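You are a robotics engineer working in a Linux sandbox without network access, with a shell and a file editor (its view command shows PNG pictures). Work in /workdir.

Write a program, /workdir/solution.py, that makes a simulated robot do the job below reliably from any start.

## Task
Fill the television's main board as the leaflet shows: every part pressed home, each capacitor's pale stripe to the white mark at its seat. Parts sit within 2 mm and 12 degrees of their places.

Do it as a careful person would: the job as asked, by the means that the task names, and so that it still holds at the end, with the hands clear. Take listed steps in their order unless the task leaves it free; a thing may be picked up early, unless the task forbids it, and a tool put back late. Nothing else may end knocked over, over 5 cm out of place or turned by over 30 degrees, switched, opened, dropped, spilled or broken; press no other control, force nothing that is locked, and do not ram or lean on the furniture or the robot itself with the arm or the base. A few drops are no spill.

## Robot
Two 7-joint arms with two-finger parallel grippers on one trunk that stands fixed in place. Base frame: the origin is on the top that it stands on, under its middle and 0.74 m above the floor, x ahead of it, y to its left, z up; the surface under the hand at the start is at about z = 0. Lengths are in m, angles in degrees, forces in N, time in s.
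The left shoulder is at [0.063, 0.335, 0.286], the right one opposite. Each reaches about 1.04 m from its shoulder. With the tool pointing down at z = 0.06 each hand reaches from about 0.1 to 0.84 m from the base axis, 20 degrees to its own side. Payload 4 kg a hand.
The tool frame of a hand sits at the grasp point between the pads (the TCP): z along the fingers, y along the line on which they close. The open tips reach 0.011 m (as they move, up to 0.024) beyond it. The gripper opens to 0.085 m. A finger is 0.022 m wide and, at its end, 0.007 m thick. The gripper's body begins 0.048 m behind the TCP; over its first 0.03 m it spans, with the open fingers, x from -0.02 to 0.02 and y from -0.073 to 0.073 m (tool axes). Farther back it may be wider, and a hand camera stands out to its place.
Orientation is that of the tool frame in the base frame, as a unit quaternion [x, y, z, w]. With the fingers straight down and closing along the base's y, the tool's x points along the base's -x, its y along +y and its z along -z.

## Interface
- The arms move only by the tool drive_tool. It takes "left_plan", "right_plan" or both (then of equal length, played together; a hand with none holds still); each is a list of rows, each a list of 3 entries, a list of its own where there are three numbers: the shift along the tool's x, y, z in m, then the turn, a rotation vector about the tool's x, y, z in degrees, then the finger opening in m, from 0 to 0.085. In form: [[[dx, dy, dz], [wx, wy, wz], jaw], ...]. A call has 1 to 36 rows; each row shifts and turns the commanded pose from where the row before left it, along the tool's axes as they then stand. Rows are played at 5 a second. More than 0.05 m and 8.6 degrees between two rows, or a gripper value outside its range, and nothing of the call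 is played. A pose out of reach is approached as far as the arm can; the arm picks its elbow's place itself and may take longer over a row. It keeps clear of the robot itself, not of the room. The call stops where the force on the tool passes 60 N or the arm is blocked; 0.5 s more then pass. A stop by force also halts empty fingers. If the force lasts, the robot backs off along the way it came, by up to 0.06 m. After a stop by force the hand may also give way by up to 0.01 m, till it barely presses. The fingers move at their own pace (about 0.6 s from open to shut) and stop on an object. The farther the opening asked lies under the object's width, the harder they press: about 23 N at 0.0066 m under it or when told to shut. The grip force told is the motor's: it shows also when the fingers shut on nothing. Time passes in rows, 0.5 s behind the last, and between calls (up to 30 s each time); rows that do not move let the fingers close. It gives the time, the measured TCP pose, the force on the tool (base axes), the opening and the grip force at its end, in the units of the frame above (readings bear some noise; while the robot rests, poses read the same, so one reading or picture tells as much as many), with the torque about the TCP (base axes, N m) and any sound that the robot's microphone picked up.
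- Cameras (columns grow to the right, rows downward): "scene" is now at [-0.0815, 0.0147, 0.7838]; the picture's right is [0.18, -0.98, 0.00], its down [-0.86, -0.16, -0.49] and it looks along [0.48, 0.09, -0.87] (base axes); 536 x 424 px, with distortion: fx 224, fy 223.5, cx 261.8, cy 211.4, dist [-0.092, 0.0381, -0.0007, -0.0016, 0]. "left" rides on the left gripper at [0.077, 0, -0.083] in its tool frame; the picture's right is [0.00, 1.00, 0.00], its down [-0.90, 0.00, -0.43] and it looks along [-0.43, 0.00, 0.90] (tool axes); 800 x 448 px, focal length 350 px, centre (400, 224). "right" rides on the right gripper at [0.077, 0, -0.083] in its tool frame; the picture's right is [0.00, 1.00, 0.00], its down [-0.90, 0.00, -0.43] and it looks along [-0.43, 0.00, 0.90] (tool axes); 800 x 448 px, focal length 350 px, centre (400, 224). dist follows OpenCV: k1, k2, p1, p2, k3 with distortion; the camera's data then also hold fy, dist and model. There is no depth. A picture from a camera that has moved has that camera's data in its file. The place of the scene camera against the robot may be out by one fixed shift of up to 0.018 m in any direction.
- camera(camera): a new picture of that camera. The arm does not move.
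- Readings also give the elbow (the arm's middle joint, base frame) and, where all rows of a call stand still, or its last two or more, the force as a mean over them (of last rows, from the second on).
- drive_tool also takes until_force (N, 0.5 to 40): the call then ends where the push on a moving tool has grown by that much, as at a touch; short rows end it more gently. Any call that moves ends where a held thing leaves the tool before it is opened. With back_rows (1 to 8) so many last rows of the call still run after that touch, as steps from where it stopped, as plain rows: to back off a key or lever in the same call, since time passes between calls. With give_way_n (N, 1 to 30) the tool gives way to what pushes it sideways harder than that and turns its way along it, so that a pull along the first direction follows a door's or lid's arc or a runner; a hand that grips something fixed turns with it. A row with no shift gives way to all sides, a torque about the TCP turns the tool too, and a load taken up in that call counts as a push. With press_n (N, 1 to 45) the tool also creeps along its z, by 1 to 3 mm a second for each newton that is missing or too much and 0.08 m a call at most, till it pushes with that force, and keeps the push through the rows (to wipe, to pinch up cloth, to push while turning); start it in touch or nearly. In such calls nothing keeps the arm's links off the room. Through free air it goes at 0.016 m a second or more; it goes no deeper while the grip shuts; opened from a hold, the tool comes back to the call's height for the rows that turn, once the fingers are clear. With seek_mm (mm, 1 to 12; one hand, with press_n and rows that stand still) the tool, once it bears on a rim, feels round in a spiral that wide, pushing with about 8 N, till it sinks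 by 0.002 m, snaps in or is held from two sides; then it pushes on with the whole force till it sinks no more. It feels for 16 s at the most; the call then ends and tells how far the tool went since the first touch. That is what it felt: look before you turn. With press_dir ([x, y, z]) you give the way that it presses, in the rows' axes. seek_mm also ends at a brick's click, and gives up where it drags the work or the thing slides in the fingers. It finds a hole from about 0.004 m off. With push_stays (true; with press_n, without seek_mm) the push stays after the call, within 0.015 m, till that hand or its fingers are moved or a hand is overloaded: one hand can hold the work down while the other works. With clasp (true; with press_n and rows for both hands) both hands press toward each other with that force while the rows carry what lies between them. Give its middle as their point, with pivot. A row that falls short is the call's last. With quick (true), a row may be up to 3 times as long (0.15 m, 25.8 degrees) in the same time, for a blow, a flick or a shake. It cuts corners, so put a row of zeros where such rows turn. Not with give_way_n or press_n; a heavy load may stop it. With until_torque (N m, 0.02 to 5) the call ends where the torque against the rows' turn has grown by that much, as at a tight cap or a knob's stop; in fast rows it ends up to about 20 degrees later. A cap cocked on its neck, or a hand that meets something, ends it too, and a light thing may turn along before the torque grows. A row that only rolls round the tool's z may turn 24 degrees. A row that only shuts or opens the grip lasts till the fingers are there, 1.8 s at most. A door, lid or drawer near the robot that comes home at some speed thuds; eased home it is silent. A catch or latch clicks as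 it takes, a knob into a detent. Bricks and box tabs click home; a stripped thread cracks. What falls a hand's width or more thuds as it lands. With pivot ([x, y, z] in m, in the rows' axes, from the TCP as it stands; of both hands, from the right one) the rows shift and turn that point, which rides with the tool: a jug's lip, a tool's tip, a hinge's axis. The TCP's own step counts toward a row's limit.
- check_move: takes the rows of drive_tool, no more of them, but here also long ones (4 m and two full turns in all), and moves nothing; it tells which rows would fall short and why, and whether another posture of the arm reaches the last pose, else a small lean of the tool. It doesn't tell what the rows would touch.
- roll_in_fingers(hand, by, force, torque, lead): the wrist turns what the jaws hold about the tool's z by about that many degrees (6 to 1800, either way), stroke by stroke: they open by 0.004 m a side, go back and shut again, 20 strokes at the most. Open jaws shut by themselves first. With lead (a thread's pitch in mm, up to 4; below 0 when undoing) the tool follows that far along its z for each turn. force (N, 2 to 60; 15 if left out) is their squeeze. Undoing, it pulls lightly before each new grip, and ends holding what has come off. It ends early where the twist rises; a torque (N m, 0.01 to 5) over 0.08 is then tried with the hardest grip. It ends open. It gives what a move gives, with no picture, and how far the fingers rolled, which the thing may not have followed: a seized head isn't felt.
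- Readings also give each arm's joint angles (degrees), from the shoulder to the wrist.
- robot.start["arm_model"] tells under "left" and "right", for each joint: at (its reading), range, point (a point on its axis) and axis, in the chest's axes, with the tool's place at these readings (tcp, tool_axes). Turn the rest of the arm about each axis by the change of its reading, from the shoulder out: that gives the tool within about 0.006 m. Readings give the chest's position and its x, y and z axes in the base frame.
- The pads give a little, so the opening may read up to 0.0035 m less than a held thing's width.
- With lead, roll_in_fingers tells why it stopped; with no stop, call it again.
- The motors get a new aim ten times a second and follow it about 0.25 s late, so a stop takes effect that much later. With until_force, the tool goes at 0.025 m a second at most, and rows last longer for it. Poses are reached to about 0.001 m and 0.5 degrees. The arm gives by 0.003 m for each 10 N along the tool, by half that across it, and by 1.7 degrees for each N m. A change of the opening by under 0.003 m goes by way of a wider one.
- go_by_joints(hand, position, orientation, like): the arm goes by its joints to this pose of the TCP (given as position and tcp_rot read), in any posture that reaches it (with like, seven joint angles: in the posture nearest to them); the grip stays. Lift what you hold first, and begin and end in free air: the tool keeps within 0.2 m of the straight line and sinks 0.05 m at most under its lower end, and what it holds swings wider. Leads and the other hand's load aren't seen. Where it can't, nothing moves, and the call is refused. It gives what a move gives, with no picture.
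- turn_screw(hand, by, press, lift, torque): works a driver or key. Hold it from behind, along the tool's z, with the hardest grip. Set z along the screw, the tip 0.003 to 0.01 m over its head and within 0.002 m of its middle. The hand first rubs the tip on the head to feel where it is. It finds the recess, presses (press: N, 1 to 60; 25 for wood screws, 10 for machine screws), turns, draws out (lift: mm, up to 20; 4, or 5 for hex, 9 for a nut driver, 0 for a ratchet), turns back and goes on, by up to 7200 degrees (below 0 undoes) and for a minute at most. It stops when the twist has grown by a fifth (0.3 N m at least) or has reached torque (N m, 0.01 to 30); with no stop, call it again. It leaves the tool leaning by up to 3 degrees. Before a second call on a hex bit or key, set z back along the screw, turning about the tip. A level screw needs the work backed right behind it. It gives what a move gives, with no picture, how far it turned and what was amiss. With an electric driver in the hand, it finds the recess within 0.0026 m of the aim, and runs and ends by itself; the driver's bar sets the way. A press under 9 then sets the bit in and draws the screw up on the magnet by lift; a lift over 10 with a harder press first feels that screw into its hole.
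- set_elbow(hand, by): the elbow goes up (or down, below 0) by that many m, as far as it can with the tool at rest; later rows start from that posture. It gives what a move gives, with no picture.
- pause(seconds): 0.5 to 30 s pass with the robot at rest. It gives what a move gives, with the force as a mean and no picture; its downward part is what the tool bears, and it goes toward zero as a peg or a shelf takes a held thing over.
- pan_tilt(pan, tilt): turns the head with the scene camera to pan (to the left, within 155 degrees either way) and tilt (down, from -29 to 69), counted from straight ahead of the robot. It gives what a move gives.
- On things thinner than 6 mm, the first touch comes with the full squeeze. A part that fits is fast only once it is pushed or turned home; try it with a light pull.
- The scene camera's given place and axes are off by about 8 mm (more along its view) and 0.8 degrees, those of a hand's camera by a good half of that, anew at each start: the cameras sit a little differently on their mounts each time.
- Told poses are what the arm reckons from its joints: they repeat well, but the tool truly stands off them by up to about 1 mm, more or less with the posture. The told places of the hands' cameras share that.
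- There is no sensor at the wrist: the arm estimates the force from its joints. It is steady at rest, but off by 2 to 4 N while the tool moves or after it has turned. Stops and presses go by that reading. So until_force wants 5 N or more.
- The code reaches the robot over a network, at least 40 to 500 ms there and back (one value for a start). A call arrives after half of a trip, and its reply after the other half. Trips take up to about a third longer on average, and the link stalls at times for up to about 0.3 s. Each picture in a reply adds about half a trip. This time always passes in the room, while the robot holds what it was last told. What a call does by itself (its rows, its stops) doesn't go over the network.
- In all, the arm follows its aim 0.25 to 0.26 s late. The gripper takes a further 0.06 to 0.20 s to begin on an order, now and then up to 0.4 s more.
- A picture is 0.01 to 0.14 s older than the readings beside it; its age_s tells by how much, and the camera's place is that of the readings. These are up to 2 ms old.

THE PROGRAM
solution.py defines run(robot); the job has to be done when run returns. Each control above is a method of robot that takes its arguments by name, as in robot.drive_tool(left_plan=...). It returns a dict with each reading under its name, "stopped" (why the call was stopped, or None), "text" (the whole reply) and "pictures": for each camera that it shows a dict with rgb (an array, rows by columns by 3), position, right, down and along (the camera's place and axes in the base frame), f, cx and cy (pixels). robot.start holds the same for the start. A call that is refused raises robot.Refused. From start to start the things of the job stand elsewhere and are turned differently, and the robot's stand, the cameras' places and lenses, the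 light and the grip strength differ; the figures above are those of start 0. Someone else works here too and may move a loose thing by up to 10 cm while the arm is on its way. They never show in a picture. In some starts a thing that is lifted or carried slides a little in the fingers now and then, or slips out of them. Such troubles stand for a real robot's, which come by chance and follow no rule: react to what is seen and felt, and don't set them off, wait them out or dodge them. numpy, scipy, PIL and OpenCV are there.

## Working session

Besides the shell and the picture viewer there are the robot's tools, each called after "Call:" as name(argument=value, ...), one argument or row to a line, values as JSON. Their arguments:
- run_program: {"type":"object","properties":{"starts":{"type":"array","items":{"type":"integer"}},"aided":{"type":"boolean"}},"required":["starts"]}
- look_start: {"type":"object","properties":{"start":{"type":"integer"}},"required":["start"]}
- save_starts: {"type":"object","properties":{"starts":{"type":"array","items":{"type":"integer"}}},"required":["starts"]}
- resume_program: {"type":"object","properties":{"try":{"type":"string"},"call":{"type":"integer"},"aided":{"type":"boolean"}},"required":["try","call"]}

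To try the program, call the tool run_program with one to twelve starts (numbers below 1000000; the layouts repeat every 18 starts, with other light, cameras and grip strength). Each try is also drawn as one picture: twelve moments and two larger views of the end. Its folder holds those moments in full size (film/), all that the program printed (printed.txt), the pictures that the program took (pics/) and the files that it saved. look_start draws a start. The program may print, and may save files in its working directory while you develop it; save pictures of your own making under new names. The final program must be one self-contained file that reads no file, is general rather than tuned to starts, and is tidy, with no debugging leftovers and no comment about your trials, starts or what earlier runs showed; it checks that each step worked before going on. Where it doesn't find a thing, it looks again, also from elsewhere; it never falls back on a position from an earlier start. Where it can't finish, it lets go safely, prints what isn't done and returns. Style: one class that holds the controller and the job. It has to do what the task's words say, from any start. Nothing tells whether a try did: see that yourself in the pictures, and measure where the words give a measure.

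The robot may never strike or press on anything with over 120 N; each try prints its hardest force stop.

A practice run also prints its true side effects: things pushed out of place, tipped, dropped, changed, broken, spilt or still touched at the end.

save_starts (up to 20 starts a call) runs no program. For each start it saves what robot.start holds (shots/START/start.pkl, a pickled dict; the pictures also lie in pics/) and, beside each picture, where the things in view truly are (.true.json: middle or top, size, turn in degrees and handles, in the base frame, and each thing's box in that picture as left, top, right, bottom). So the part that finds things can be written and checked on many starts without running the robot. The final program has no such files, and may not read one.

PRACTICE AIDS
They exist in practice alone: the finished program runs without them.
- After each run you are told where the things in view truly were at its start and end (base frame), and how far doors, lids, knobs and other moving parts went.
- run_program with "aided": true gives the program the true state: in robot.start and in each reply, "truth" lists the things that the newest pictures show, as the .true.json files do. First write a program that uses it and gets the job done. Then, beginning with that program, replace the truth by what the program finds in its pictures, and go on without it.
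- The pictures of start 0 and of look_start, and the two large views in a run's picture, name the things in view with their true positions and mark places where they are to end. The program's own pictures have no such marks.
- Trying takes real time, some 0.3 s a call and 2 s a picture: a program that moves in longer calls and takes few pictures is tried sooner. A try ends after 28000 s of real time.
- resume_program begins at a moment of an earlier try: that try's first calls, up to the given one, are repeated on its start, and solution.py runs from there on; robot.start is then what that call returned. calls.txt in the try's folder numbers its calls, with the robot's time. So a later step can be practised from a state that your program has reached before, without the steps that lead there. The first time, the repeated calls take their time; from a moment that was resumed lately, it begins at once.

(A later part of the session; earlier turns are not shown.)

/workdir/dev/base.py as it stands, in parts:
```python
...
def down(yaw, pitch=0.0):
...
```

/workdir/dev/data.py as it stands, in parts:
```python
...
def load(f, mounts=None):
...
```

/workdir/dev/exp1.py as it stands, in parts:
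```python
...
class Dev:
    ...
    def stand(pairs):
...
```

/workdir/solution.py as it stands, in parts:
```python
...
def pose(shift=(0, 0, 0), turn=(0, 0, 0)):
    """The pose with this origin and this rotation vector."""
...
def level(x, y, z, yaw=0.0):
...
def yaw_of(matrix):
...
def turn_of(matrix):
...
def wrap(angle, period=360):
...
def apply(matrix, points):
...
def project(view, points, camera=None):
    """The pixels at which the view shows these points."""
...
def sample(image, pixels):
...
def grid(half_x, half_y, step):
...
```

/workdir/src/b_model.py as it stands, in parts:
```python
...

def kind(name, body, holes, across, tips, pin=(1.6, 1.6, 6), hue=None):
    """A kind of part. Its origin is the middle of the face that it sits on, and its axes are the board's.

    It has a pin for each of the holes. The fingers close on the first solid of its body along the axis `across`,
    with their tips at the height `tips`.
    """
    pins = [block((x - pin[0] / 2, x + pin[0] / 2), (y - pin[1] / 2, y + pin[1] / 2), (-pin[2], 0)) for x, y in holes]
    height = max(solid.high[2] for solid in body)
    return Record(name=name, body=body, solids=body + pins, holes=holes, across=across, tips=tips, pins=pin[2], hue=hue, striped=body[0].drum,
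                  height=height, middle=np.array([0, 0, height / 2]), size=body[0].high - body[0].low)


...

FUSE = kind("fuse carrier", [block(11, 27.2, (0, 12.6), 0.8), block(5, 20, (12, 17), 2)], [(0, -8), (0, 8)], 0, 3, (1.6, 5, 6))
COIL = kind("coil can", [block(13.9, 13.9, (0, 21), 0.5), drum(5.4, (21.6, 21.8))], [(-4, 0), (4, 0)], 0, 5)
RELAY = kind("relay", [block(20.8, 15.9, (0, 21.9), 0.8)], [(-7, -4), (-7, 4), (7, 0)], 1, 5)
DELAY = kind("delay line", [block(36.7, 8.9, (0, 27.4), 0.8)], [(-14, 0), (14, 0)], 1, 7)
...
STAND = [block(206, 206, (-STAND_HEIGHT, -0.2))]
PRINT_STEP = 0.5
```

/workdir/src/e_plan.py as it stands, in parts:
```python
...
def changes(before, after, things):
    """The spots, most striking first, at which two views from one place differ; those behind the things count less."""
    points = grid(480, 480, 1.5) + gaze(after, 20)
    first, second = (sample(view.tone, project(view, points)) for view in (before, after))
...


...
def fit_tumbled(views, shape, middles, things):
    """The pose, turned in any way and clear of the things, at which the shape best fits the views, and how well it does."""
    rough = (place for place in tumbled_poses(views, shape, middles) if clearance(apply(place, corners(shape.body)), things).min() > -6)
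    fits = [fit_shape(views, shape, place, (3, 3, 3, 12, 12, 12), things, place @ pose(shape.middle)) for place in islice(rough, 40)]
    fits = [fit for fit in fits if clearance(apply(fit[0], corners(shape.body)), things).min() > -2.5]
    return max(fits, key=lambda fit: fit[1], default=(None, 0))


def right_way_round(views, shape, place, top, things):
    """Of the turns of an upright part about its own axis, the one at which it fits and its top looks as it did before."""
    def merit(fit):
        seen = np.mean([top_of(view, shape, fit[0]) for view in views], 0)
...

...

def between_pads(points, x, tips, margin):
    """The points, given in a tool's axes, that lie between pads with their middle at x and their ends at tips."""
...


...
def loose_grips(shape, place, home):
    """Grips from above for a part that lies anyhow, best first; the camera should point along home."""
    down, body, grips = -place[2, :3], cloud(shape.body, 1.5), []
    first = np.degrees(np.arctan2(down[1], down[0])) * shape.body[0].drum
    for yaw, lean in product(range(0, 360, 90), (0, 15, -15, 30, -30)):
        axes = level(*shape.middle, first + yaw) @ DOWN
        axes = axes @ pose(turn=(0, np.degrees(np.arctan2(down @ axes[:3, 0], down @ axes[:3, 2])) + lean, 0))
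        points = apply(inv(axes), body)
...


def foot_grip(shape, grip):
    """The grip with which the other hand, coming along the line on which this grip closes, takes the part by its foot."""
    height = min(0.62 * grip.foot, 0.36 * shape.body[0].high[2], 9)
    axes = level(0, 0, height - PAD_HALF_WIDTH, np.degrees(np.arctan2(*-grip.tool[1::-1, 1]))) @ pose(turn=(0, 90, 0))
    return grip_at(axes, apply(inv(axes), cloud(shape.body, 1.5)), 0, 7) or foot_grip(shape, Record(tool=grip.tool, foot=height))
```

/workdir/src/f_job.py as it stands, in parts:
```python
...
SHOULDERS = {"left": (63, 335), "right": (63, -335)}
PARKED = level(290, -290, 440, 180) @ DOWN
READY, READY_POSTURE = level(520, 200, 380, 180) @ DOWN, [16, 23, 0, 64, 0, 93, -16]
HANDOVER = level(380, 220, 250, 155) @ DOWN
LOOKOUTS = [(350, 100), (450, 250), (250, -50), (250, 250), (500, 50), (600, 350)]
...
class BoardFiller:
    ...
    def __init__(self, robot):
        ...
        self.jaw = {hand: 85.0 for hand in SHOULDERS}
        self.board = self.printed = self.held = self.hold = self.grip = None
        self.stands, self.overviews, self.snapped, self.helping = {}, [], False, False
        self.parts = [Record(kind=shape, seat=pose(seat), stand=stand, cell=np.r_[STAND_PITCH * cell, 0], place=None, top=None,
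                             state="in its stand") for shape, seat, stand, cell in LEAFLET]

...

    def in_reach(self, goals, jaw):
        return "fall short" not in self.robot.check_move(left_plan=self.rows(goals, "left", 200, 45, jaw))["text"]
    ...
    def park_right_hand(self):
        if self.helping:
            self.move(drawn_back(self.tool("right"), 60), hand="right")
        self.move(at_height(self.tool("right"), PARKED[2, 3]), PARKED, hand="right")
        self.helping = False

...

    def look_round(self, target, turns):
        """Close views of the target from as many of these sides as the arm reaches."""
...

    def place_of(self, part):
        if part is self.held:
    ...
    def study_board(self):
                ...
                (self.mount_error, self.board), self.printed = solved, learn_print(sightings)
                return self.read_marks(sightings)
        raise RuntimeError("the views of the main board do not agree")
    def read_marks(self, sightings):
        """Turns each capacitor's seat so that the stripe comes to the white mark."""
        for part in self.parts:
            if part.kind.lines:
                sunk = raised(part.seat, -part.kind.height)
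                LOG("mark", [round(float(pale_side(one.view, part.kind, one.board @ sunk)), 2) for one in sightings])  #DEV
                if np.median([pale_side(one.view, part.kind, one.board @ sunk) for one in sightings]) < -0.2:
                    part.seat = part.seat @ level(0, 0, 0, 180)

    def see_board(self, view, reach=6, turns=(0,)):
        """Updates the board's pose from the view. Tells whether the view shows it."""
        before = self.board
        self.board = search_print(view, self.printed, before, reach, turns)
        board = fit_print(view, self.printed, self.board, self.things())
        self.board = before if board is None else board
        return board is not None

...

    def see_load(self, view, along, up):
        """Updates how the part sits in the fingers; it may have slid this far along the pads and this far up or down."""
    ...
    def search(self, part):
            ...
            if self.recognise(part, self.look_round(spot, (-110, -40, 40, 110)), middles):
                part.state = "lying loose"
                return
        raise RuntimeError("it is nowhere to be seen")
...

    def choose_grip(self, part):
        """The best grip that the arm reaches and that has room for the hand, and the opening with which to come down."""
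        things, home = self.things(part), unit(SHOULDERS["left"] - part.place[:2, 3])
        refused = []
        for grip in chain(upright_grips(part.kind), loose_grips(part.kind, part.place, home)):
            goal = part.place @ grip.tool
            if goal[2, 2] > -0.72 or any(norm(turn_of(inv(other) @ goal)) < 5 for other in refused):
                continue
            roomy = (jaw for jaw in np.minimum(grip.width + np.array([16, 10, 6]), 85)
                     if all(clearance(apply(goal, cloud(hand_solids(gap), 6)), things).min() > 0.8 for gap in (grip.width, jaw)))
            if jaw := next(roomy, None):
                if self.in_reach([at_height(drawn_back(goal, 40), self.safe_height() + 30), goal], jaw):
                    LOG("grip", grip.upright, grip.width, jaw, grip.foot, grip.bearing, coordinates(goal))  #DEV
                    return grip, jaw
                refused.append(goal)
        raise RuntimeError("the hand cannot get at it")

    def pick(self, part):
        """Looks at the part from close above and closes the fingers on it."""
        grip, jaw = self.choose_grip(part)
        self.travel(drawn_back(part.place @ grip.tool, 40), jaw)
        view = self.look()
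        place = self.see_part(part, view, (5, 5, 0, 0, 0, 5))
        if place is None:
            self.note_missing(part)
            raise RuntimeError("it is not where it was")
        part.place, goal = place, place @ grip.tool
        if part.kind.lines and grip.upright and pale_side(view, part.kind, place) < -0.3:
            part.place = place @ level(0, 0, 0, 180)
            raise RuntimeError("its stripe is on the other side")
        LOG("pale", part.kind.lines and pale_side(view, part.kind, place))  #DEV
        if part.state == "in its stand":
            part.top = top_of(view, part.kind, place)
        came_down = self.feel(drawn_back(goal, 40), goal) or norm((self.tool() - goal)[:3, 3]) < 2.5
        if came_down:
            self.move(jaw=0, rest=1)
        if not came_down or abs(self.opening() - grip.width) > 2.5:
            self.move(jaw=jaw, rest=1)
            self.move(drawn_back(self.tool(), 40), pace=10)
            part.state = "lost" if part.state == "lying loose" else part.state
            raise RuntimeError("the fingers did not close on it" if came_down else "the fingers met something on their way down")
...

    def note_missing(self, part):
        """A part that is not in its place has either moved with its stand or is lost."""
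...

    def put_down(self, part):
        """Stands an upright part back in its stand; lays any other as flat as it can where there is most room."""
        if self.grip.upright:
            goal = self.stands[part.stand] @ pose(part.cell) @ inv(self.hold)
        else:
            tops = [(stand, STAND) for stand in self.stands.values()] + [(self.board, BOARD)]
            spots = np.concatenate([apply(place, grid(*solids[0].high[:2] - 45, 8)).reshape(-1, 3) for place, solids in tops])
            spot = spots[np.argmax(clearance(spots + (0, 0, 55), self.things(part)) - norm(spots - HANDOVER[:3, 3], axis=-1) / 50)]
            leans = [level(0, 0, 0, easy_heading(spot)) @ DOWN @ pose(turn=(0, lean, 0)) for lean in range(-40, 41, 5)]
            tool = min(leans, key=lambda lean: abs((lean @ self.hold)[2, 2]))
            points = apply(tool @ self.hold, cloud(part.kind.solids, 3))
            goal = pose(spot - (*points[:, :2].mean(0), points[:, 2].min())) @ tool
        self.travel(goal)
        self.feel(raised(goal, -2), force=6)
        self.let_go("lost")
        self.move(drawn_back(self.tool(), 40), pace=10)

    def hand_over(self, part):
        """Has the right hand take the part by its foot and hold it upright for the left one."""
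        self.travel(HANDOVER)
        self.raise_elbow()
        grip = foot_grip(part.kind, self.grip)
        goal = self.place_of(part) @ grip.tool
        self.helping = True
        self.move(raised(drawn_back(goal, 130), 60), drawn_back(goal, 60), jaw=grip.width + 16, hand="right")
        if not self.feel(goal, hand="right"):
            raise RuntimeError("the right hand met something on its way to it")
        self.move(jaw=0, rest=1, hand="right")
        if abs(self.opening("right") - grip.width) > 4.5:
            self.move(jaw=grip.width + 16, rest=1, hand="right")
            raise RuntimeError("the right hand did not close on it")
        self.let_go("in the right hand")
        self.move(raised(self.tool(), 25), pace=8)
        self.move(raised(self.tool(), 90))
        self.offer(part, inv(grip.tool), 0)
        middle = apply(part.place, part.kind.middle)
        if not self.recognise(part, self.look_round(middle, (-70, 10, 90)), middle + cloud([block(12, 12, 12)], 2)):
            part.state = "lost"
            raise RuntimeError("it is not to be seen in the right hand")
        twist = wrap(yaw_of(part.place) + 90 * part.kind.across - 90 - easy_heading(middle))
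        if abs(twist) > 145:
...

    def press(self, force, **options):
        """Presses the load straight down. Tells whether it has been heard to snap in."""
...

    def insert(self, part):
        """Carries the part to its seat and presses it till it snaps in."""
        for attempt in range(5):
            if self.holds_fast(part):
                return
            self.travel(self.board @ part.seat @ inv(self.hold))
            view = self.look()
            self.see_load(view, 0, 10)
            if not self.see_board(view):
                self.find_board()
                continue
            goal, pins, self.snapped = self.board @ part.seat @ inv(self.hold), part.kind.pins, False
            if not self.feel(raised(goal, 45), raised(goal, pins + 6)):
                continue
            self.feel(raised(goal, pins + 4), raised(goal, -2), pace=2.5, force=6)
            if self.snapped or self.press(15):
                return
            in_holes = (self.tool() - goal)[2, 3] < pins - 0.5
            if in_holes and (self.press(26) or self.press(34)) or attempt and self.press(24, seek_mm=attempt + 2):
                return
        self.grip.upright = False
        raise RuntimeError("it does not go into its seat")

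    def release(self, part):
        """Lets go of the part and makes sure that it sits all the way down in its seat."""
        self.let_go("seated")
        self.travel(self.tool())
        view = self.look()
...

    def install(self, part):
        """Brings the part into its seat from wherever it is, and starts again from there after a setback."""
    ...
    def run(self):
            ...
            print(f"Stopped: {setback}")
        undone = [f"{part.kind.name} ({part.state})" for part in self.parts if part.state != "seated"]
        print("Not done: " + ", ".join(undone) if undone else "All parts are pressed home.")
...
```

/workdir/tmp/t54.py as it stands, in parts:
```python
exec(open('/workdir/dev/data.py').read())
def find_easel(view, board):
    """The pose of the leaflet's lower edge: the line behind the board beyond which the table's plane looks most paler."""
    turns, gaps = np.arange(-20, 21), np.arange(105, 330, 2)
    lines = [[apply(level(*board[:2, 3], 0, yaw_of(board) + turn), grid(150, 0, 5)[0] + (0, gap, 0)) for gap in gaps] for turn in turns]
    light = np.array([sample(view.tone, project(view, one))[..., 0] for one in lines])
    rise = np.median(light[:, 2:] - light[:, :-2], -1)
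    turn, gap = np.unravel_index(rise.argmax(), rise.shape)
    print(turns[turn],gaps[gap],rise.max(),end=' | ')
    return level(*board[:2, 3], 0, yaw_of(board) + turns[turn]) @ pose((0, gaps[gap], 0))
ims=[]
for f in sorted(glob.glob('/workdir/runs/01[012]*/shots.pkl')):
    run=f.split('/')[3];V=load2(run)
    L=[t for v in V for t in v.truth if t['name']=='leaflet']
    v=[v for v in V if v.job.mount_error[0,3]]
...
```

View /workdir/tmp/a.png

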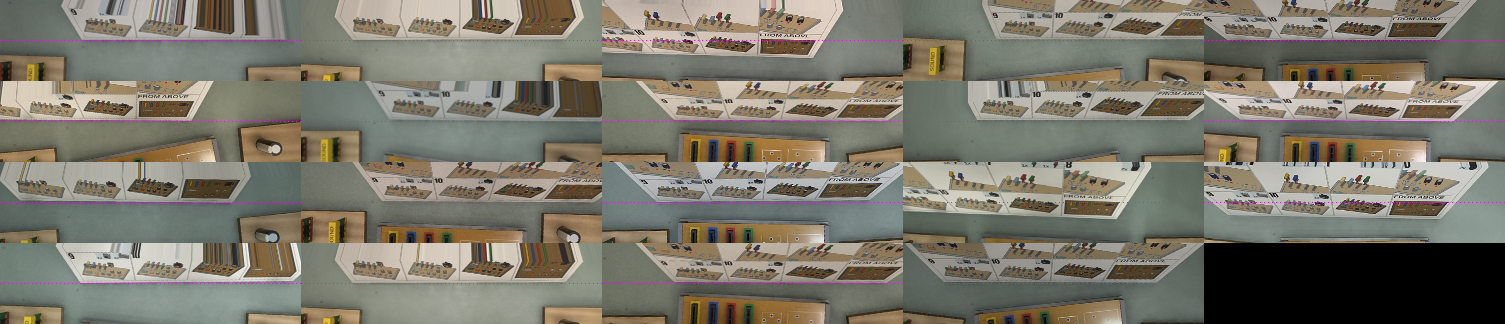

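```bash
cd /workdir && python3 - <<'E'
def sub(path, *pairs):
    s=open(path).read()
    for a,b in zip(pairs[::2],pairs[1::2]):
        assert s.count(a)==1,(path,a,s.count(a))
        s=s.replace(a,b)
    open(path,'w').write(s)
def between(path,a,b,new):
    s=open(path).read();i=s.index(a);j=s.index(b,i+1) if b else len(s)
    open(path,'w').write(s[:i]+new+s[j:])
open('dev/ed.py','w').write('''
def sub(path, *pairs):
    s=open(path).read()
    for a,b in zip(pairs[::2],pairs[1::2]):
        assert s.count(a)==1,(path,a,s.count(a))
        s=s.replace(a,b)
    open(path,'w').write(s)
def between(path,a,b,new):
    s=open(path).read();i=s.index(a);j=s.index(b,i+1) if b else len(s)
    open(path,'w').write(s[:i]+new+s[j:])
''')
sub('src/b_model.py',
'''FUSE = kind("fuse carrier", [block(11, 27.2, (0, 12.6), 0.8), block(5, 20, (12, 17), 2)], [(0, -8), (0, 8)], 0, 3, (1.6, 5, 6))
COIL = kind("coil can", [block(13.9, 13.9, (0, 21), 0.5), drum(5.4, (21.6, 21.8))], [(-4, 0), (4, 0)], 0, 5)
RELAY = kind("relay", [block(20.8, 15.9, (0, 21.9), 0.8)], [(-7, -4), (-7, 4), (7, 0)], 1, 5)''',
'''FUSE = kind("fuse carrier", [block(11, 27.2, (0, 12.4), 0.8), block(5, 20.4, (12, 17.3), 1.2), block(4.4, 9.2, (17.1, 17.3))],
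            [(0, -8), (0, 8)], 0, 3, (1.6, 5, 6))
COIL = kind("coil can", [block(13.7, 13.7, (0, 21.8), 0.5), drum(5.8, (22, 22.2))], [(-4, 0), (4, 0)], 0, 5, twin=90)
RELAY = kind("relay", [block(21.1, 15.9, (0, 21.3), 0.8)], [(-7, -4), (-7, 4), (7, 0)], 1, 5, twin=180)''',
', hue=None)',', hue=None, twin=0)',
'''    with their tips at the height `tips`.
''','''    with their tips at the height `tips`. Turned by `twin` it looks much the same, but its pins do not fit.
''',
''' hue=hue, striped=body[0].drum,
                  height=height,''',''' hue=hue, twin=twin,
                  striped=body[0].drum, height=height,''',
'PRINT_STEP = 0.5','EASEL, EASEL_LEAN = [block(640, (0, 200), (0, 330))], 33\nPRINT_STEP = 0.5')
open('src/c_board.py','a').write('''

def find_easel(view, board):
    """The pose of the leaflet's easel. Its foot is the nearest long line behind the board beyond which it is paler."""
    turns, points = np.arange(-20, 21), grid(180, 110, 2) + (0, 216, 0)
    frames = [level(*board[:2, 3], 0, yaw_of(board) + turn) for turn in turns]
    light = np.array([sample(view.tone, project(view, apply(frame, points)))[..., 0] for frame in frames])
    rise = np.clip(light[:, 2:] - light[:, :-2], -0.2, 0.2).mean(-1)
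    rise *= rise == cv2.dilate(rise, np.ones((41, 5)))
    row = np.argmax(rise.max(0) > 0.75 * rise.max())
    return frames[rise[:, row].argmax()] @ pose((0, points[row, 0, 1], 0), (-EASEL_LEAN, 0, 0))

''')
sub('src/e_plan.py',
'grid(480, 480, 1.5)','grid(600, 600, 1.5)',
'''    rough = (place for place in tumbled_poses(views, shape, middles) if clearance(apply(place, corners(shape.body)), things).min() > -6)
''','''    body = cloud(shape.body, 8)
    rough = (place for place in tumbled_poses(views, shape, middles) if clearance(apply(place, body), things).min() > -6)
''',
'clearance(apply(fit[0], corners(shape.body)), things)','clearance(apply(fit[0], body), things)',
'''    def merit(fit):''','''    if shape.striped:
        return place @ level(0, 0, 0, pale_turn(views, shape, place))

    def merit(fit):''',
'''def between_pads(''','''def has_room(tool, jaw, things):
    """Whether the hand, at this pose and opening, is clear of the things and of the table."""
    return all(clearance(apply(tool, cloud([solid], 6)), things).min() > 0.8 for solid in hand_solids(jaw))


def between_pads(''',
'''    down, body, grips = -place[2, :3], cloud(shape.body, 1.5), []
    first = np.degrees(np.arctan2(down[1], down[0])) * shape.body[0].drum
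    for yaw, lean in product(range(0, 360, 90), (0, 15, -15, 30, -30)):
        axes = level(*shape.middle, first + yaw) @ DOWN
''','''    down, body, grips = -place[2, :3], cloud(shape.solids, 1.5), []
    yaws = np.degrees(np.arctan2(down[1], down[0])) + np.r_[-30:31:30, 150:211:30] if shape.body[0].drum else range(0, 360, 90)
    sides = [(0, 0, yaw) for yaw in yaws] + [(90, 0, 0), (-90, 0, 0)]
    for side, lean in product(sides, (0, 15, -15, 30, -30)):
        axes = pose(shape.middle, side) @ DOWN
''')
between('src/e_plan.py','def foot_grip',None,'''def foot_grip(shape, grip):
    """The grip with which the other hand, coming along the line on which this grip closes, takes the part by its foot; or None."""
    highest = min(0.62 * grip.foot, 0.36 * shape.body[0].high[2], 9)
    for height in (highest, 0.7 * highest, 0.5 * highest) if leaves_foot_free(grip, shape) else ():
        axes = level(0, 0, height - PAD_HALF_WIDTH, np.degrees(np.arctan2(*-grip.tool[1::-1, 1]))) @ pose(turn=(0, 90, 0))
        if found := grip_at(axes, apply(inv(axes), cloud(shape.body, 1.5)), 0, 7):
            return found
    return None
''')
J='src/f_job.py'
sub(J,'PARKED = level(290, -290, 440, 180) @ DOWN','PARKED = level(340, -50, 990, -110) @ DOWN @ pose(turn=(0, 120, 0))',
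'HANDOVER = level(380, 220, 250, 155) @ DOWN','HANDOVER = level(470, 350, 240, 150) @ DOWN',
'''        self.board = self.printed = self.held = self.hold = self.grip = None
        self.stands, self.overviews, self.snapped, self.helping = {}, [], False, False''',
'''        self.board = self.printed = self.easel = self.overview = self.held = self.hold = self.grip = None
        self.stands, self.surveys, self.snapped, self.helping = {}, [], False, False''',
'''                             state="in its stand") for''','''                             state="in its stand", strayed=False) for''',
'''            self.move(drawn_back(self.tool("right"), 60), hand="right")
        self.move(at_height(self.tool("right"), PARKED[2, 3]), PARKED, hand="right")
''','''            self.move(drawn_back(self.tool("right"), 130), hand="right")
        self.move(PARKED, hand="right")
''',
'''    def in_reach(self, goals, jaw):''','''    def in_reach(self, *goals, jaw):''')
between(J,'    def look_round','    def place_of','''    def look_round(self, target):
        """Close views of the target from up to four sides, spread over those that the arm reaches."""
        tools = [viewpoint(target, 220, easy_heading(target) + turn) for turn in range(-120, 121, 20)]
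        tools = [at_height(tool, max(tool[2, 3], self.safe_height())) for tool in tools]
        tools = [tool for tool in tools if has_room(tool, 60, [(self.easel, EASEL)]) and self.in_reach(tool, jaw=60)]
        views = []
        for index in np.linspace(0, len(tools) - 1, min(len(tools), 4)):
            with suppress(RuntimeError):
                self.travel(tools[round(index)], jaw=60)
                views.append(self.look())
        self.raise_elbow()
        return views

    def look_again(self, view):
        """A new view from where this one was taken."""
        self.travel(view.tool, jaw=0)
        self.raise_elbow()
        return self.look()

''')
between(J,'                return self.read_marks','    def see_board','''                for part in self.parts:
                    self.read_mark(part, sightings)
                return
        raise RuntimeError("the views of the main board do not agree")

    @staticmethod
    def read_mark(part, sightings):
        """Turns a capacitor's seat so that the stripe comes to the white mark."""
        if part.kind.striped:
            turns = [pale_turn([one.view], part.kind, one.board @ raised(part.seat, -part.kind.height)) for one in sightings]
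            LOG("mark", np.array(turns))  #DEV
            part.seat = part.seat @ level(0, 0, 0, 180 * (np.median(np.abs(turns)) > 110))

''')
between(J,'    def see_load','    def choose_grip','''    def see_load(self, view, gripped, freely):
        """Updates how the part sits in the fingers: it may have slid up or down since it was gripped, or freely along the pads."""
        shape, place = self.held.kind, view.tool @ gripped
        about = place @ level(0, 0, 0, np.degrees(np.arctan2(-gripped[1, 0], gripped[1, 1])))
        found, quality = fit_shape([view], shape, place, (5 * freely, 1, 16, 0, 12 * freely, 0), about=about)
        if shape.striped:
            found = found @ level(0, 0, 0, pale_turn([view], shape, found))
        LOG("load", (inv(about) @ found @ inv(place) @ about)[:3, 3], turn_of(inv(place) @ found), quality)  #DEV
        self.hold = inv(view.tool) @ found if quality > 0.3 else gripped

    def suspect_spots(self, part):
        """Where a part that strayed may lie, each spot with the place from which it was seen: wherever the table has changed."""
        emptied = [(self.stands[one.stand] @ pose(one.cell), one.kind.body) for one in self.parts if one.state != "in its stand"]
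        now, (x, y) = self.look_again(self.overview), part.place[:2, 3]
        if not self.see_board(now):
            self.find_board()
        yield from product(changes(self.overview, now, emptied)[:3], [now.camera[:3, 3]])
        yield np.array([(x, y, 20), (x, y, 500)])
        for survey in self.surveys:
            now = self.look_again(survey)
            yield from product(changes(survey, now, emptied + self.things()[3:])[:3], [now.camera[:3, 3]])

    def search(self, part):
        """Finds a part that fell or was moved. Tells whether it did."""
        tried, part.strayed = [], True
        spread = grid(*[10 + part.kind.height / 4] * 2, 2).reshape(-1, 3)
        for spot, eye in self.suspect_spots(part):
            if all(norm(spot - other) > 12 for other in tried):
                tried.append(spot)
                LOG("spot", spot)  #DEV
                middles = [eye + (spot - eye) * (z - eye[2]) / (spot - eye)[2] + spread for z in range(4, 72, 3)]
                if self.recognise(part, self.look_round(spot), np.concatenate(middles)):
                    part.state = "lying loose"
                    return True
        return False

    def recognise(self, part, views, middles):
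        """Takes the part's pose from the views, with its middle near one of these points. Tells whether they show it."""
        place, quality = fit_tumbled(views, part.kind, middles, self.things(part)) if len(views) > 1 else (None, 0)
        LOG("tumbled", part.kind.name, quality, quality and apply(place, part.kind.middle), quality and place[2, :3])  #DEV
        if quality > 0.46:
            part.place = right_way_round(views, part.kind, place, part.top, self.things(part)) if place[2, 2] > 0.6 else place
        return quality > 0.46

    # ------------------------------------------------------------ handling one part

''')
between(J,'    def choose_grip','    def note_missing','''    def choose_grip(self, part):
        """The best grip that the arm reaches and that has room for the hand, and the opening with which to come down."""
        things, refused = [*self.things(part), (self.easel, EASEL)], []
        for grip in chain(upright_grips(part.kind), loose_grips(part.kind, part.place, unit(SHOULDERS["left"] - part.place[:2, 3]))):
            goal = part.place @ grip.tool
            if goal[2, 2] > -0.72 or any(norm(turn_of(inv(other) @ goal)) < 5 for other in refused):
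                continue
            jaws = np.minimum(grip.width + np.array([16, 10, 6]), 85) if has_room(goal, grip.width, things) else ()
            if jaw := next((jaw for jaw in jaws if has_room(goal, jaw, things)), None):
                if self.in_reach(at_height(drawn_back(goal, 40), self.safe_height() + 30), goal, jaw=jaw):
                    LOG("grip", grip.upright, grip.width, jaw, grip.foot, grip.bearing, coordinates(goal))  #DEV
                    return grip, jaw
                refused.append(goal)
        raise RuntimeError("the hand cannot get at it")

    def pick(self, part):
        """Looks at the part from close above and closes the fingers on it."""
        grip, jaw = self.choose_grip(part)
        self.travel(drawn_back(part.place @ grip.tool, 40), jaw)
        view = self.look()
        place = self.see_part(part, view, (5, 5, 0, 0, 0, 5))
        if place is None:
            self.note_missing(part)
            raise RuntimeError("it is not where it was")
        turn = pale_turn([view], part.kind, place) if part.kind.striped and grip.upright else 0
        part.place = place @ level(0, 0, 0, turn)
        if abs(turn) > 25:
            raise RuntimeError("its stripe points elsewhere")
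        if part.state == "in its stand":
            part.top = top_of(view, part.kind, part.place)
        goal = part.place @ grip.tool
        came_down = self.feel(drawn_back(goal, 40), goal) or norm((self.tool() - goal)[:3, 3]) < 2.5
        if came_down:
            self.move(jaw=0, rest=1)
        if not came_down or abs(self.opening() - grip.width) > 2.5:
            self.move(jaw=jaw, rest=1)
            self.move(drawn_back(self.tool(), 40), pace=10)
            part.state = "lost" if part.state == "lying loose" else part.state
            raise RuntimeError("the fingers did not close on it" if came_down else "the fingers met something on their way down")
        self.held, self.grip, self.hold, part.state = part, grip, inv(grip.tool), "in the hand"
        self.hold[::2, 3] = apply(inv(self.tool()), place[:3, 3])[::2]

''')
between(J,'    def put_down','    def press','''    def put_down(self, part):
        """Lays the part as flat as it can where there is most room on a stand."""
        spots = np.concatenate([apply(stand, grid(64, 64, 8)).reshape(-1, 3) for stand in self.stands.values()])
        spot = spots[np.argmax(clearance(spots + (0, 0, 55), self.things(part)) - norm(spots - HANDOVER[:3, 3], axis=-1) / 50)]
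        tools = [level(0, 0, 0, easy_heading(spot)) @ DOWN @ pose(turn=(0, lean, 0)) for lean in range(-40, 41, 5)]
        body = apply(self.hold, cloud(part.kind.solids, 3))
        tool = min(tools, key=lambda one: np.ptp(apply(one, body)[:, 2]) + 5 * one[2, 2])
        goal = pose(spot - (*apply(tool, body)[:, :2].mean(0), apply(tool, body)[:, 2].min())) @ tool
        self.travel(goal)
        self.feel(raised(goal, -2), force=6)
        self.let_go("lost")
        self.move(drawn_back(self.tool(), 40), pace=10)

    def hand_over(self, part, grip):
        """Has the right hand take the part by its foot, with this grip, and hold it upright for the left one."""
        self.travel(HANDOVER)
        self.raise_elbow()
        goal, self.helping = self.place_of(part) @ grip.tool, True
        self.move(drawn_back(goal, 140), drawn_back(goal, 60), jaw=grip.width + 16, hand="right")
        if not self.feel(goal, hand="right"):
            raise RuntimeError("the right hand met something on its way to it")
        self.move(jaw=0, rest=1, hand="right")
        if abs(self.opening("right") - grip.width) > 4.5:
            raise RuntimeError("the right hand did not close on it")
        self.let_go("in the right hand")
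        self.move(raised(self.tool(), 25), pace=8)
        self.move(raised(self.tool(), 90))
        self.offer(part, inv(grip.tool), 0)
        middle = apply(part.place, part.kind.middle)
        if not self.recognise(part, self.look_round(middle), middle + cloud([block(12, 12, 12)], 2)) and self.opening("right") < 0.8:
            part.state = "lost"
            raise RuntimeError("it slipped out of the right hand")
        twist = wrap(yaw_of(part.place) + 90 * part.kind.across - 90 - easy_heading(middle))
        if abs(twist) > 145:
            self.offer(part, inv(self.tool("right")) @ part.place, -25 * np.sign(twist))

    def offer(self, part, hold, turn):
        """Holds the right hand level, with its camera below, turned by this much about the vertical."""
        self.move(level(*HANDOVER[:3, 3], coordinates(HANDOVER)[3] - 90 + turn) @ pose(turn=(0, 90, 0)), hand="right", rest=1)
        part.place = self.tool("right") @ hold

    def take_over(self):
        """Has the right hand let go of the part and return to its place."""
        self.move(jaw=self.opening("right") + 14, rest=1, hand="right")
        self.park_right_hand()

''')
between(J,'    def insert','    def release','''    def insert(self, part):
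        """Carries the part to its seat and presses it till it snaps in."""
        gripped, pins = self.hold, part.kind.pins
        for attempt in range(6):
            if self.holds_fast(part):
                return
            if part.strayed and attempt % 2:
                gripped = self.hold = gripped @ level(0, 0, 0, part.kind.twin)
            self.travel(self.board @ part.seat @ inv(self.hold))
            view = self.look()
            self.see_load(view, gripped, freely=attempt in (2, 3, 5))
            if not self.see_board(view):
                self.find_board()
                continue
            goal, self.snapped = self.board @ part.seat @ inv(self.hold), False
            if not self.feel(raised(goal, 45), raised(goal, pins + 6)):
                continue
            self.feel(raised(goal, pins + 4), raised(goal, -2), pace=2.5, force=6)
            if self.snapped or self.press(15):
                return
            in_holes = (self.tool() - goal)[2, 3] < pins - 0.5
            if in_holes and (self.press(26) or self.press(34)) or attempt and self.press(24, seek_mm=attempt // 2 + 3):
                return
        self.put_down(part)
        raise RuntimeError("it does not go into its seat")

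''')
between(J,'    def install','        undone = ','''    def advance(self, part):
        """Takes the part one stage nearer to its seat."""
        if self.helping and part.state != "in the right hand":
            self.take_over()
        elif part.state == "lost":
            part.state = "lying loose" if self.search(part) else "nowhere to be seen"
        elif not self.held:
            self.pick(part)
        elif self.grip.upright:
            self.insert(part)
            self.press(np.clip(0.7 * self.reading["left_grip_force"], 15, 25))
            self.release(part)
        elif grip := foot_grip(part.kind, self.grip):
            self.hand_over(part, grip)
        else:
            self.put_down(part)

    def install(self, part):
        """Brings the part into its seat from wherever it is, and goes on from wherever a setback leaves it."""
        self.overview, setbacks = self.look_again(self.surveys[0]), 0
        for _ in range(40):
            try:
                self.advance(part)
            except self.setbacks as setback:
                print(f"{part.kind.name}: {setback}")
                setbacks += 1
            if part.state in ("seated", "nowhere to be seen") or setbacks > 7:
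                break
        self.empty_hands()

    def empty_hands(self):
        if self.helping:
            self.park_right_hand()
        if self.held:
            self.put_down(self.held)

    def survey(self):
        """Takes the wide views with which later ones are compared, and finds the leaflet's easel."""
        self.easel = find_easel(self.look_at(apply(self.board, (0, 40, 0)), 480, yaw_of(self.board) - 90, jaw=0), self.board)
        self.surveys = [self.look_at(apply(self.board, (0, y, 0)), 520, yaw_of(self.board) - 90, jaw=0) for y in (-50, -260)]

    def run(self):
        try:
            self.park_right_hand()
            self.get_ready()
            self.spot_board([self.view_of(self.robot.start, hand) for hand in SHOULDERS])
            self.study_board()
            self.find_stands({part.stand for part in self.parts})
            self.survey()
            for part in self.parts:
                self.install(part)
            self.travel(READY)
        except self.setbacks as setback:
            print(f"Stopped: {setback}")
''')
sub(J,'''                    part.state = "lying loose"
                    return True''','''                    return True''')
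E
cat > dev/exp_drop.py <<'E'

def drop_insert(self, part):
    k = [p is part for p in self.parts].index(True)
    if not hasattr(self, 'rng'):
        self.rng = np.random.default_rng(int(self.robot.start['pictures']['left']['rgb'].sum()) % 100000); self.phase = self.rng.integers(EVERY)
    if (k + self.phase) % EVERY or part.strayed: return INSERT(self, part)
    goal = self.board @ part.seat @ inv(self.hold)
    if self.rng.random() < 0.4:
        self.travel(goal); self.move(raised(goal, self.rng.uniform(15, 70)))
    else:
        f = self.rng.uniform(0, 1); t = self.tool(); t[:3, 3] += f * (goal - t)[:3, 3]; self.travel(t)
    LOG('DROP', k); self.held = None
    self.move(level(*self.rng.normal(0, 6, 2), 0) @ self.tool(), jaw=self.opening() + 20, pace=2.5); self.move(rest=3)
    part.place, part.state = self.tool() @ self.hold, 'lost'
    raise RuntimeError('DROPPED')
INSERT, BoardFiller.insert = BoardFiller.insert, drop_insert
def short_install(self, part):
    if [p is part for p in self.parts].index(True) in ONLY and self.reading['t'] < LIMIT and all(p.state != 'in the right hand' for p in self.parts): INSTALL(self, part)
INSTALL, BoardFiller.install = BoardFiller.install, short_install
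def print(*a):
    LOG('PRINT', *a)
    if 'Not done' in a[0] or 'All parts' in a[0] or 'Stopped' in a[0]: _print(', '.join(x for x in a[0].split(', ') if 'its stand' not in x)[:300])
EVERY, ONLY, LIMIT = 1, (0, 6, 8), 700
E
./build.sh dev dev/exp_drop.py; sed -i 's/^def find_easel/def old_easel/' tmp/t54.py; python3 tmp/t54.py; python3 -m pyflakes solution.py 2>/dev/null | head
```

```text
1295 solution.py
```

View /workdir/tmp/a.png

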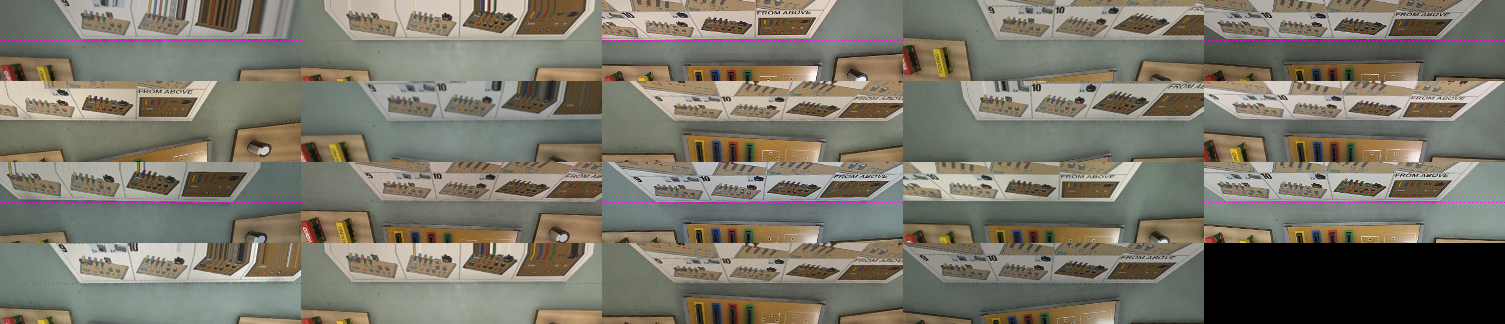

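Call:
run_program(
  starts=[5],
  aided=true,
)

```text
start 5: the program ran to its end; ended at 395 s after 214 calls; force stops 0; side effects: pressed on wall tiles with the arm or base; picture: runs/014_start5/film.png
truly, at the start (base frame, m): main board middle [0.391, 0.116, 0.015], turned -133.0 degrees; fuse carrier middle [0.181, 0.025, 0.018], turned -135.0 degrees; fuse carrier middle [0.135, -0.116, 0.018], turned -135.0 degrees; coil can middle [0.474, 0.337, 0.021], turned -135.0 degrees; coil can middle [0.569, 0.336, 0.021], turned -135.0 degrees; relay middle [0.134, -0.021, 0.021], turned -135.0 degrees; delay line middle [0.568, 0.431, 0.024], turned -135.0 degrees; short capacitor middle [0.229, -0.023, 0.025], turned -135.0 degrees; short capacitor middle [0.087, -0.067, 0.025], turned -135.0 degrees; yellow signal card middle [0.571, 0.241, 0.031], turned -135.0 degrees; blue signal card middle [0.616, 0.383, 0.031], turned -135.0 degrees; red signal card middle [0.617, 0.288, 0.031], turned -135.0 degrees; green signal card middle [0.523, 0.289, 0.031], turned -135.0 degrees; tall capacitor middle [0.182, -0.069, 0.03], turned -135.0 degrees; tall capacitor middle [0.276, -0.072, 0.03], turned -135.0 degrees; tuner can middle [0.521, 0.384, 0.035], turned -135.0 degrees
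truly, at the end (base frame, m): main board middle [0.391, 0.116, 0.015], turned -133.0 degrees; fuse carrier middle [0.293, 0.102, 0.025], turned -133.0 degrees; fuse carrier middle [0.135, -0.115, 0.018], turned -135.0 degrees; coil can middle [0.474, 0.338, 0.021], turned -135.0 degrees; coil can middle [0.569, 0.336, 0.021], turned -135.0 degrees; relay middle [0.134, -0.021, 0.021], turned -135.0 degrees; delay line middle [0.568, 0.431, 0.024], turned -135.0 degrees; short capacitor middle [0.35, 0.159, 0.032], turned -133.0 degrees; short capacitor middle [0.087, -0.067, 0.025], turned -135.0 degrees; yellow signal card middle [0.508, 0.16, 0.048], turned -133.0 degrees; blue signal card middle [0.616, 0.383, 0.031], turned -135.0 degrees; red signal card middle [0.621, 0.292, 0.031], turned -135.0 degrees; green signal card middle [0.522, 0.29, 0.031], turned -135.0 degrees; tall capacitor middle [0.182, -0.069, 0.03], turned -135.0 degrees; tall capacitor middle [0.276, -0.071, 0.03], turned -135.0 degrees; tuner can middle [0.521, 0.385, 0.035], turned -135.0 degrees

t 394.9 calls 214 pics 44 real 511 cpu 57
```

```bash
cd /workdir && grep "right_plan\|PRINT\|tumbled\|grip \|DROP\|spot\|round" runs/014_start5/log.txt | sed "s/drive {'right_plan'//" | cut -c1-230
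```

```text
#1 6.50 : 29} [341.5 -50.6 989.6] F [4.2, 7.8, 2.3] w 85.10 0.00 q [  36  -14   16   76 -102   45   80]
grip True 11.00 27.00 3.00 72 [182.57  25.62  40.36 134.53   0.     0.  ]
DROP 0
PRINT fuse carrier: DROPPED
spot [292.35 104.96  20.  ]
tumbled fuse carrier 0.53 [294.01 101.95  34.51] [-0.03 -0.03  1.  ]
round [0.6  0.2  0.68 0.17 0.53 0.18 0.53 0.18] 180
grip True 11.00 27.00 3.00 72 [294.03 102.91  53.13 136.71  -2.81  -0.09]
grip True 21.75 37.75 7.80 84 [ 230.26  -22.85   44.88 -135.47   -0.      0.  ]
DROP 6
PRINT short capacitor: DROPPED
spot [343.86 167.83  20.  ]
tumbled short capacitor 0.67 [350.32 158.73  41.25] [ 0.01 -0.01  1.  ]
grip True 21.75 37.75 7.80 84 [ 350.5   158.52   57.97 -133.41    0.73    0.6 ]
grip True 11.90 27.90 27.00 121 [571.54 240.54  64.36 134.98   0.     0.  ]
DROP 8
PRINT yellow signal card: DROPPED
spot [604.37 267.78  20.  ]
tumbled yellow signal card 0.65 [595.99 261.53  18.6 ] [-1.    0.01  0.08]
grip False 47.60 63.60 16.21 57 [591.79 257.74  35.8   43.74  -0.39  -0.37]
#163 296.40 : 21} [348.2 -17.3 905. ] F [7.1, 11.6, 5.4] w 21.60 0.00 q [114 -35  36  92 -59  -4  94] the right upper arm leant on something, up to 180 N hardest press of base, trunk or arm so far: 177 N stops so far: 1 stopped in
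#164 297.90 : 36, 'until_force': 8} [352.5 -13.5 897.4] F [0.6, -0.5, 1.3] w 21.60 0.10 q [115 -35  37  93 -53  -5  90] the right upper arm leant on something, up to 63 N hardest press of base, trunk or arm so far: 177 N stops so 
PRINT yellow signal card: the right hand met something on its way to it
#165 299.30 : 1} [352.3 -14.2 897.4] F [0.0, 2.0, -1.7] w 35.60 0.00 q [114 -35  37  93 -53  -5  90] the right upper arm leant on something, up to 10 N hardest press of base, trunk or arm so far: 177 N stops so far: 2
#166 300.50 : 3} [348.5 -15.6 894.4] F [1.4, -0.3, -2.6] w 35.60 0.10 q [114 -35  36  94 -53  -5  90] the right upper arm leant on something, up to 39 N hardest press of base, trunk or arm so far: 177 N stops so far: 3 stopped in 
#167 302.20 : 3} [340.5 -52.  990.3] F [-0.1, 0.9, -2.1] w 35.60 0.10 q [ 99 -27  38  77 -62  14  72] the right upper arm leant on something, up to 27 N hardest press of base, trunk or arm so far: 177 N stops so far: 3
#169 312.10 : 21} [406.6 296.2 220. ] F [-0.8, -1.1, 2.3] w 21.60 0.10 q [ 87  61  38 114  -6 -76  62] hardest press of base, trunk or arm so far: 177 N stops so far: 3
#170 315.60 : 13, 'until_force': 8} [435.6 348.2 221.6] F [-0.2, -3.2, -0.4] w 21.60 0.00 q [ 85  63  38 102  -5 -66  63] hardest press of base, trunk or arm so far: 177 N stops so far: 3
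#171 317.10 : 1} [435.1 348.3 221.2] F [-1.1, -1.7, -2.0] w 5.90 34.10 q [ 85  63  38 103  -5 -66  63] hardest press of base, trunk or arm so far: 177 N stops so far: 3
#175 325.00 : 12} [469.8 350.2 240.2] F [-2.8, -7.1, -1.9] w 5.90 34.30 q [ 97  81  73 100  -4 -62 110] hardest press of base, trunk or arm so far: 177 N stops so far: 3
tumbled yellow signal card 0.69 [479.82 364.93 263.42] [0.02 0.02 1.  ]
round [0.8  0.2  0.8  0.21 0.69 0.23 0.69 0.23] 345
grip True 11.90 27.90 27.00 121 [ 479.15  364.83  292.73 -120.05    0.26   -1.39]
#202 366.30 : 1} [470.  350.1 240.3] F [-1.4, -6.8, 0.3] w 19.90 0.20 q [ 97  81  73 100  -4 -62 110] hardest press of base, trunk or arm so far: 177 N stops so far: 3
#203 367.80 : 3} [404.6 237.  240.4] F [-1.0, -6.6, 0.2] w 19.90 0.10 q [102  79  72 125  -4 -82 110] hardest press of base, trunk or arm so far: 177 N stops so far: 3
#204 374.20 : 26} [340.  -48.9 990.4] F [1.6, -0.4, -3.2] w 19.90 0.00 q [110 -31  37  77 -20   8  39] hardest press of base, trunk or arm so far: 177 N stops so far: 3
PRINT Not done: fuse carrier (in its stand), coil can (in its stand), coil can (in its stand), relay (in its stand), delay line (in its stand), short capacitor (in its stand), blue signal card (in its stand), red signal card (in i
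```

View /workdir/runs/014_start5/film.png

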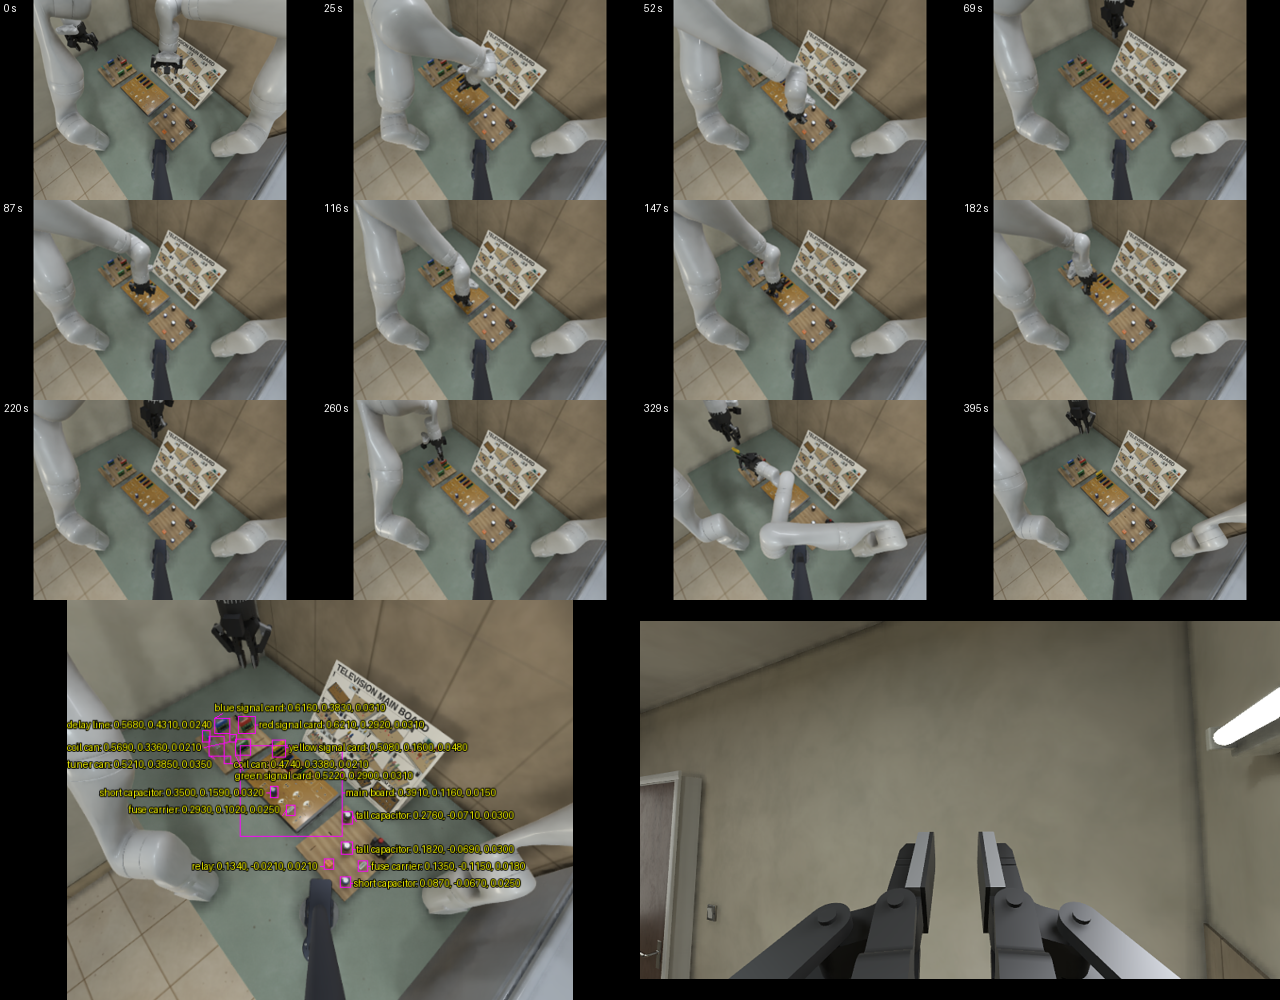

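```bash
cd /workdir && cat > tmp/t55.py <<'E'
exec(open('/workdir/dev/data.py').read())
def fk(d,hand,q):
    m=d['arm_model'][hand];T=pose(np.multiply(d['chest position'],1000));P=[]
    for a,at,p,ax in zip(q,m['at'],np.multiply(m['point'],1000),m['axis']):
        T=T@pose(p,np.multiply(ax,a-at))@pose(-p);P.append(apply(T,p))
    return np.array([P[3],P[5],apply(T,np.multiply(m['tcp'],1000))]),T
if __name__=='__main__':
  for s in range(18):
    d=pickle.load(open(f'/workdir/shots/{s}/start.pkl','rb'))
    if s==0: print(d['arm_model']['right']['tool_axes'],d['arm_model']['right']['tcp'],[k for k in d if 'chest' in k])
    q=np.array(d['right_joint angles']);A=np.array([fk(d,'right',x)[0] for x in np.linspace(q,[50,0,0,75,0,-60,0],30)])
    print(s,np.int32(q),np.int32(A[0,2]),'max x-y',np.int32((A[...,0]-A[...,1]).max(0)),'minz',np.int32(A[...,2].min(0)),'left',np.int32(np.multiply(d['left_position'],1000)),np.int32(d['left_joint angles']))
E
python3 tmp/t55.py
```

```text
[[-1.0, -0.0004, -0.0004], [-0.0004, 1.0, -0.0005], [0.0004, -0.0005, -1.0]] [0.3757, -0.0211, 0.0336] ['chest position', 'chest axes']
0 [ 41  18  -3  81   1  79 134] [375 -21 319] max x-y [408 396 396] minz [685 628 319] left [448 436 257] [  29   23   63   98  -22   71 -140]
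1 [ 47  23   0  82   0  74 132] [376  14 279] max x-y [397 361 361] minz [672 588 279] left [440 446 341] [  24   15   56   88  -13   83 -148]
2 [ 48  20   2  73   0  86 134] [376   7 349] max x-y [397 369 369] minz [679 659 349] left [417 468 324] [  21   13   54   93  -10   79 -145]
3 [ 37  19  -8  89   2  71 133] [374 -29 275] max x-y [423 404 404] minz [683 584 275] left [437 480 266] [  17   20   53   97  -17   71 -139]
4 [ 40  18  -4  84   1  77 135] [375 -28 306] max x-y [413 404 404] minz [685 615 306] left [430 462 266] [  22   19   57   99  -16   70 -141]
5 [ 43  22  -2  89   1  69 133] [376  -8 254] max x-y [403 385 385] minz [676 563 254] left [479 410 286] [  34   28   70   91  -26   79 -141]
6 [ 41  19  -5  83   1  76 133] [375 -16 301] max x-y [411 392 392] minz [682 611 301] left [420 465 306] [  26   16   61   95  -14   77 -142]
7 [ 44  17   0  79   0  83 135] [375 -23 340] max x-y [400 398 398] minz [686 649 340] left [478 459 345] [   9   19   38   79  -11   85 -151]
8 [ 41  19  -3  84   1  76 134] [375 -21 300] max x-y [409 396 396] minz [683 609 300] left [437 448 327] [  13   13   39   90   -8   79 -152]
9 [ 38  18  -7  87   2  73 134] [374 -30 287] max x-y [420 405 404] minz [684 596 287] left [469 414 247] [  28   25   58   97  -22   70 -145]
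10 [ 33  15 -10  84   2  80 135] [372 -51 331] max x-y [427 424 424] minz [691 641 331] left [373 268 325] [118 -30  75 102  29  86 132]
11 [ 40  20  -5  88   1  71 134] [375 -20 274] max x-y [412 396 396] minz [681 583 274] left [432 483 291] [   3   15   34   94   -9   73 -147]
12 [ 21  27 -20  81  10  72 136] [456 -53 255] max x-y [505 509 510] minz [658 564 255] left [395 372 348] [107 -35  73  96  34  94 144]
13 [ 38  16  -6  82   1  80 135] [373 -35 326] max x-y [416 410 409] minz [688 635 326] left [489 413 271] [  30   28   63   90  -25   77 -143]
14 [ 47  22   0  82   0  75 132] [375  14 283] max x-y [397 361 360] minz [673 592 283] left [463 533 343] [  -2   21   36   77  -12   85 -141]
15 [ 46  23  -1  84   0  71 132] [375  15 262] max x-y [397 359 359] minz [670 572 262] left [556 468 274] [   6   32   38   73  -19   80 -148]
16 [ 47  19   2  74  -1  85 134] [375   0 347] max x-y [397 377 376] minz [681 657 347] left [421 342 335] [119 -41  74  94  39  96 135]
17 [ 47  20   1  72   0  86 133] [375   6 351] max x-y [397 369 368] minz [679 661 351] left [449 437 334] [  19   15   46   87  -11   81 -152]
```

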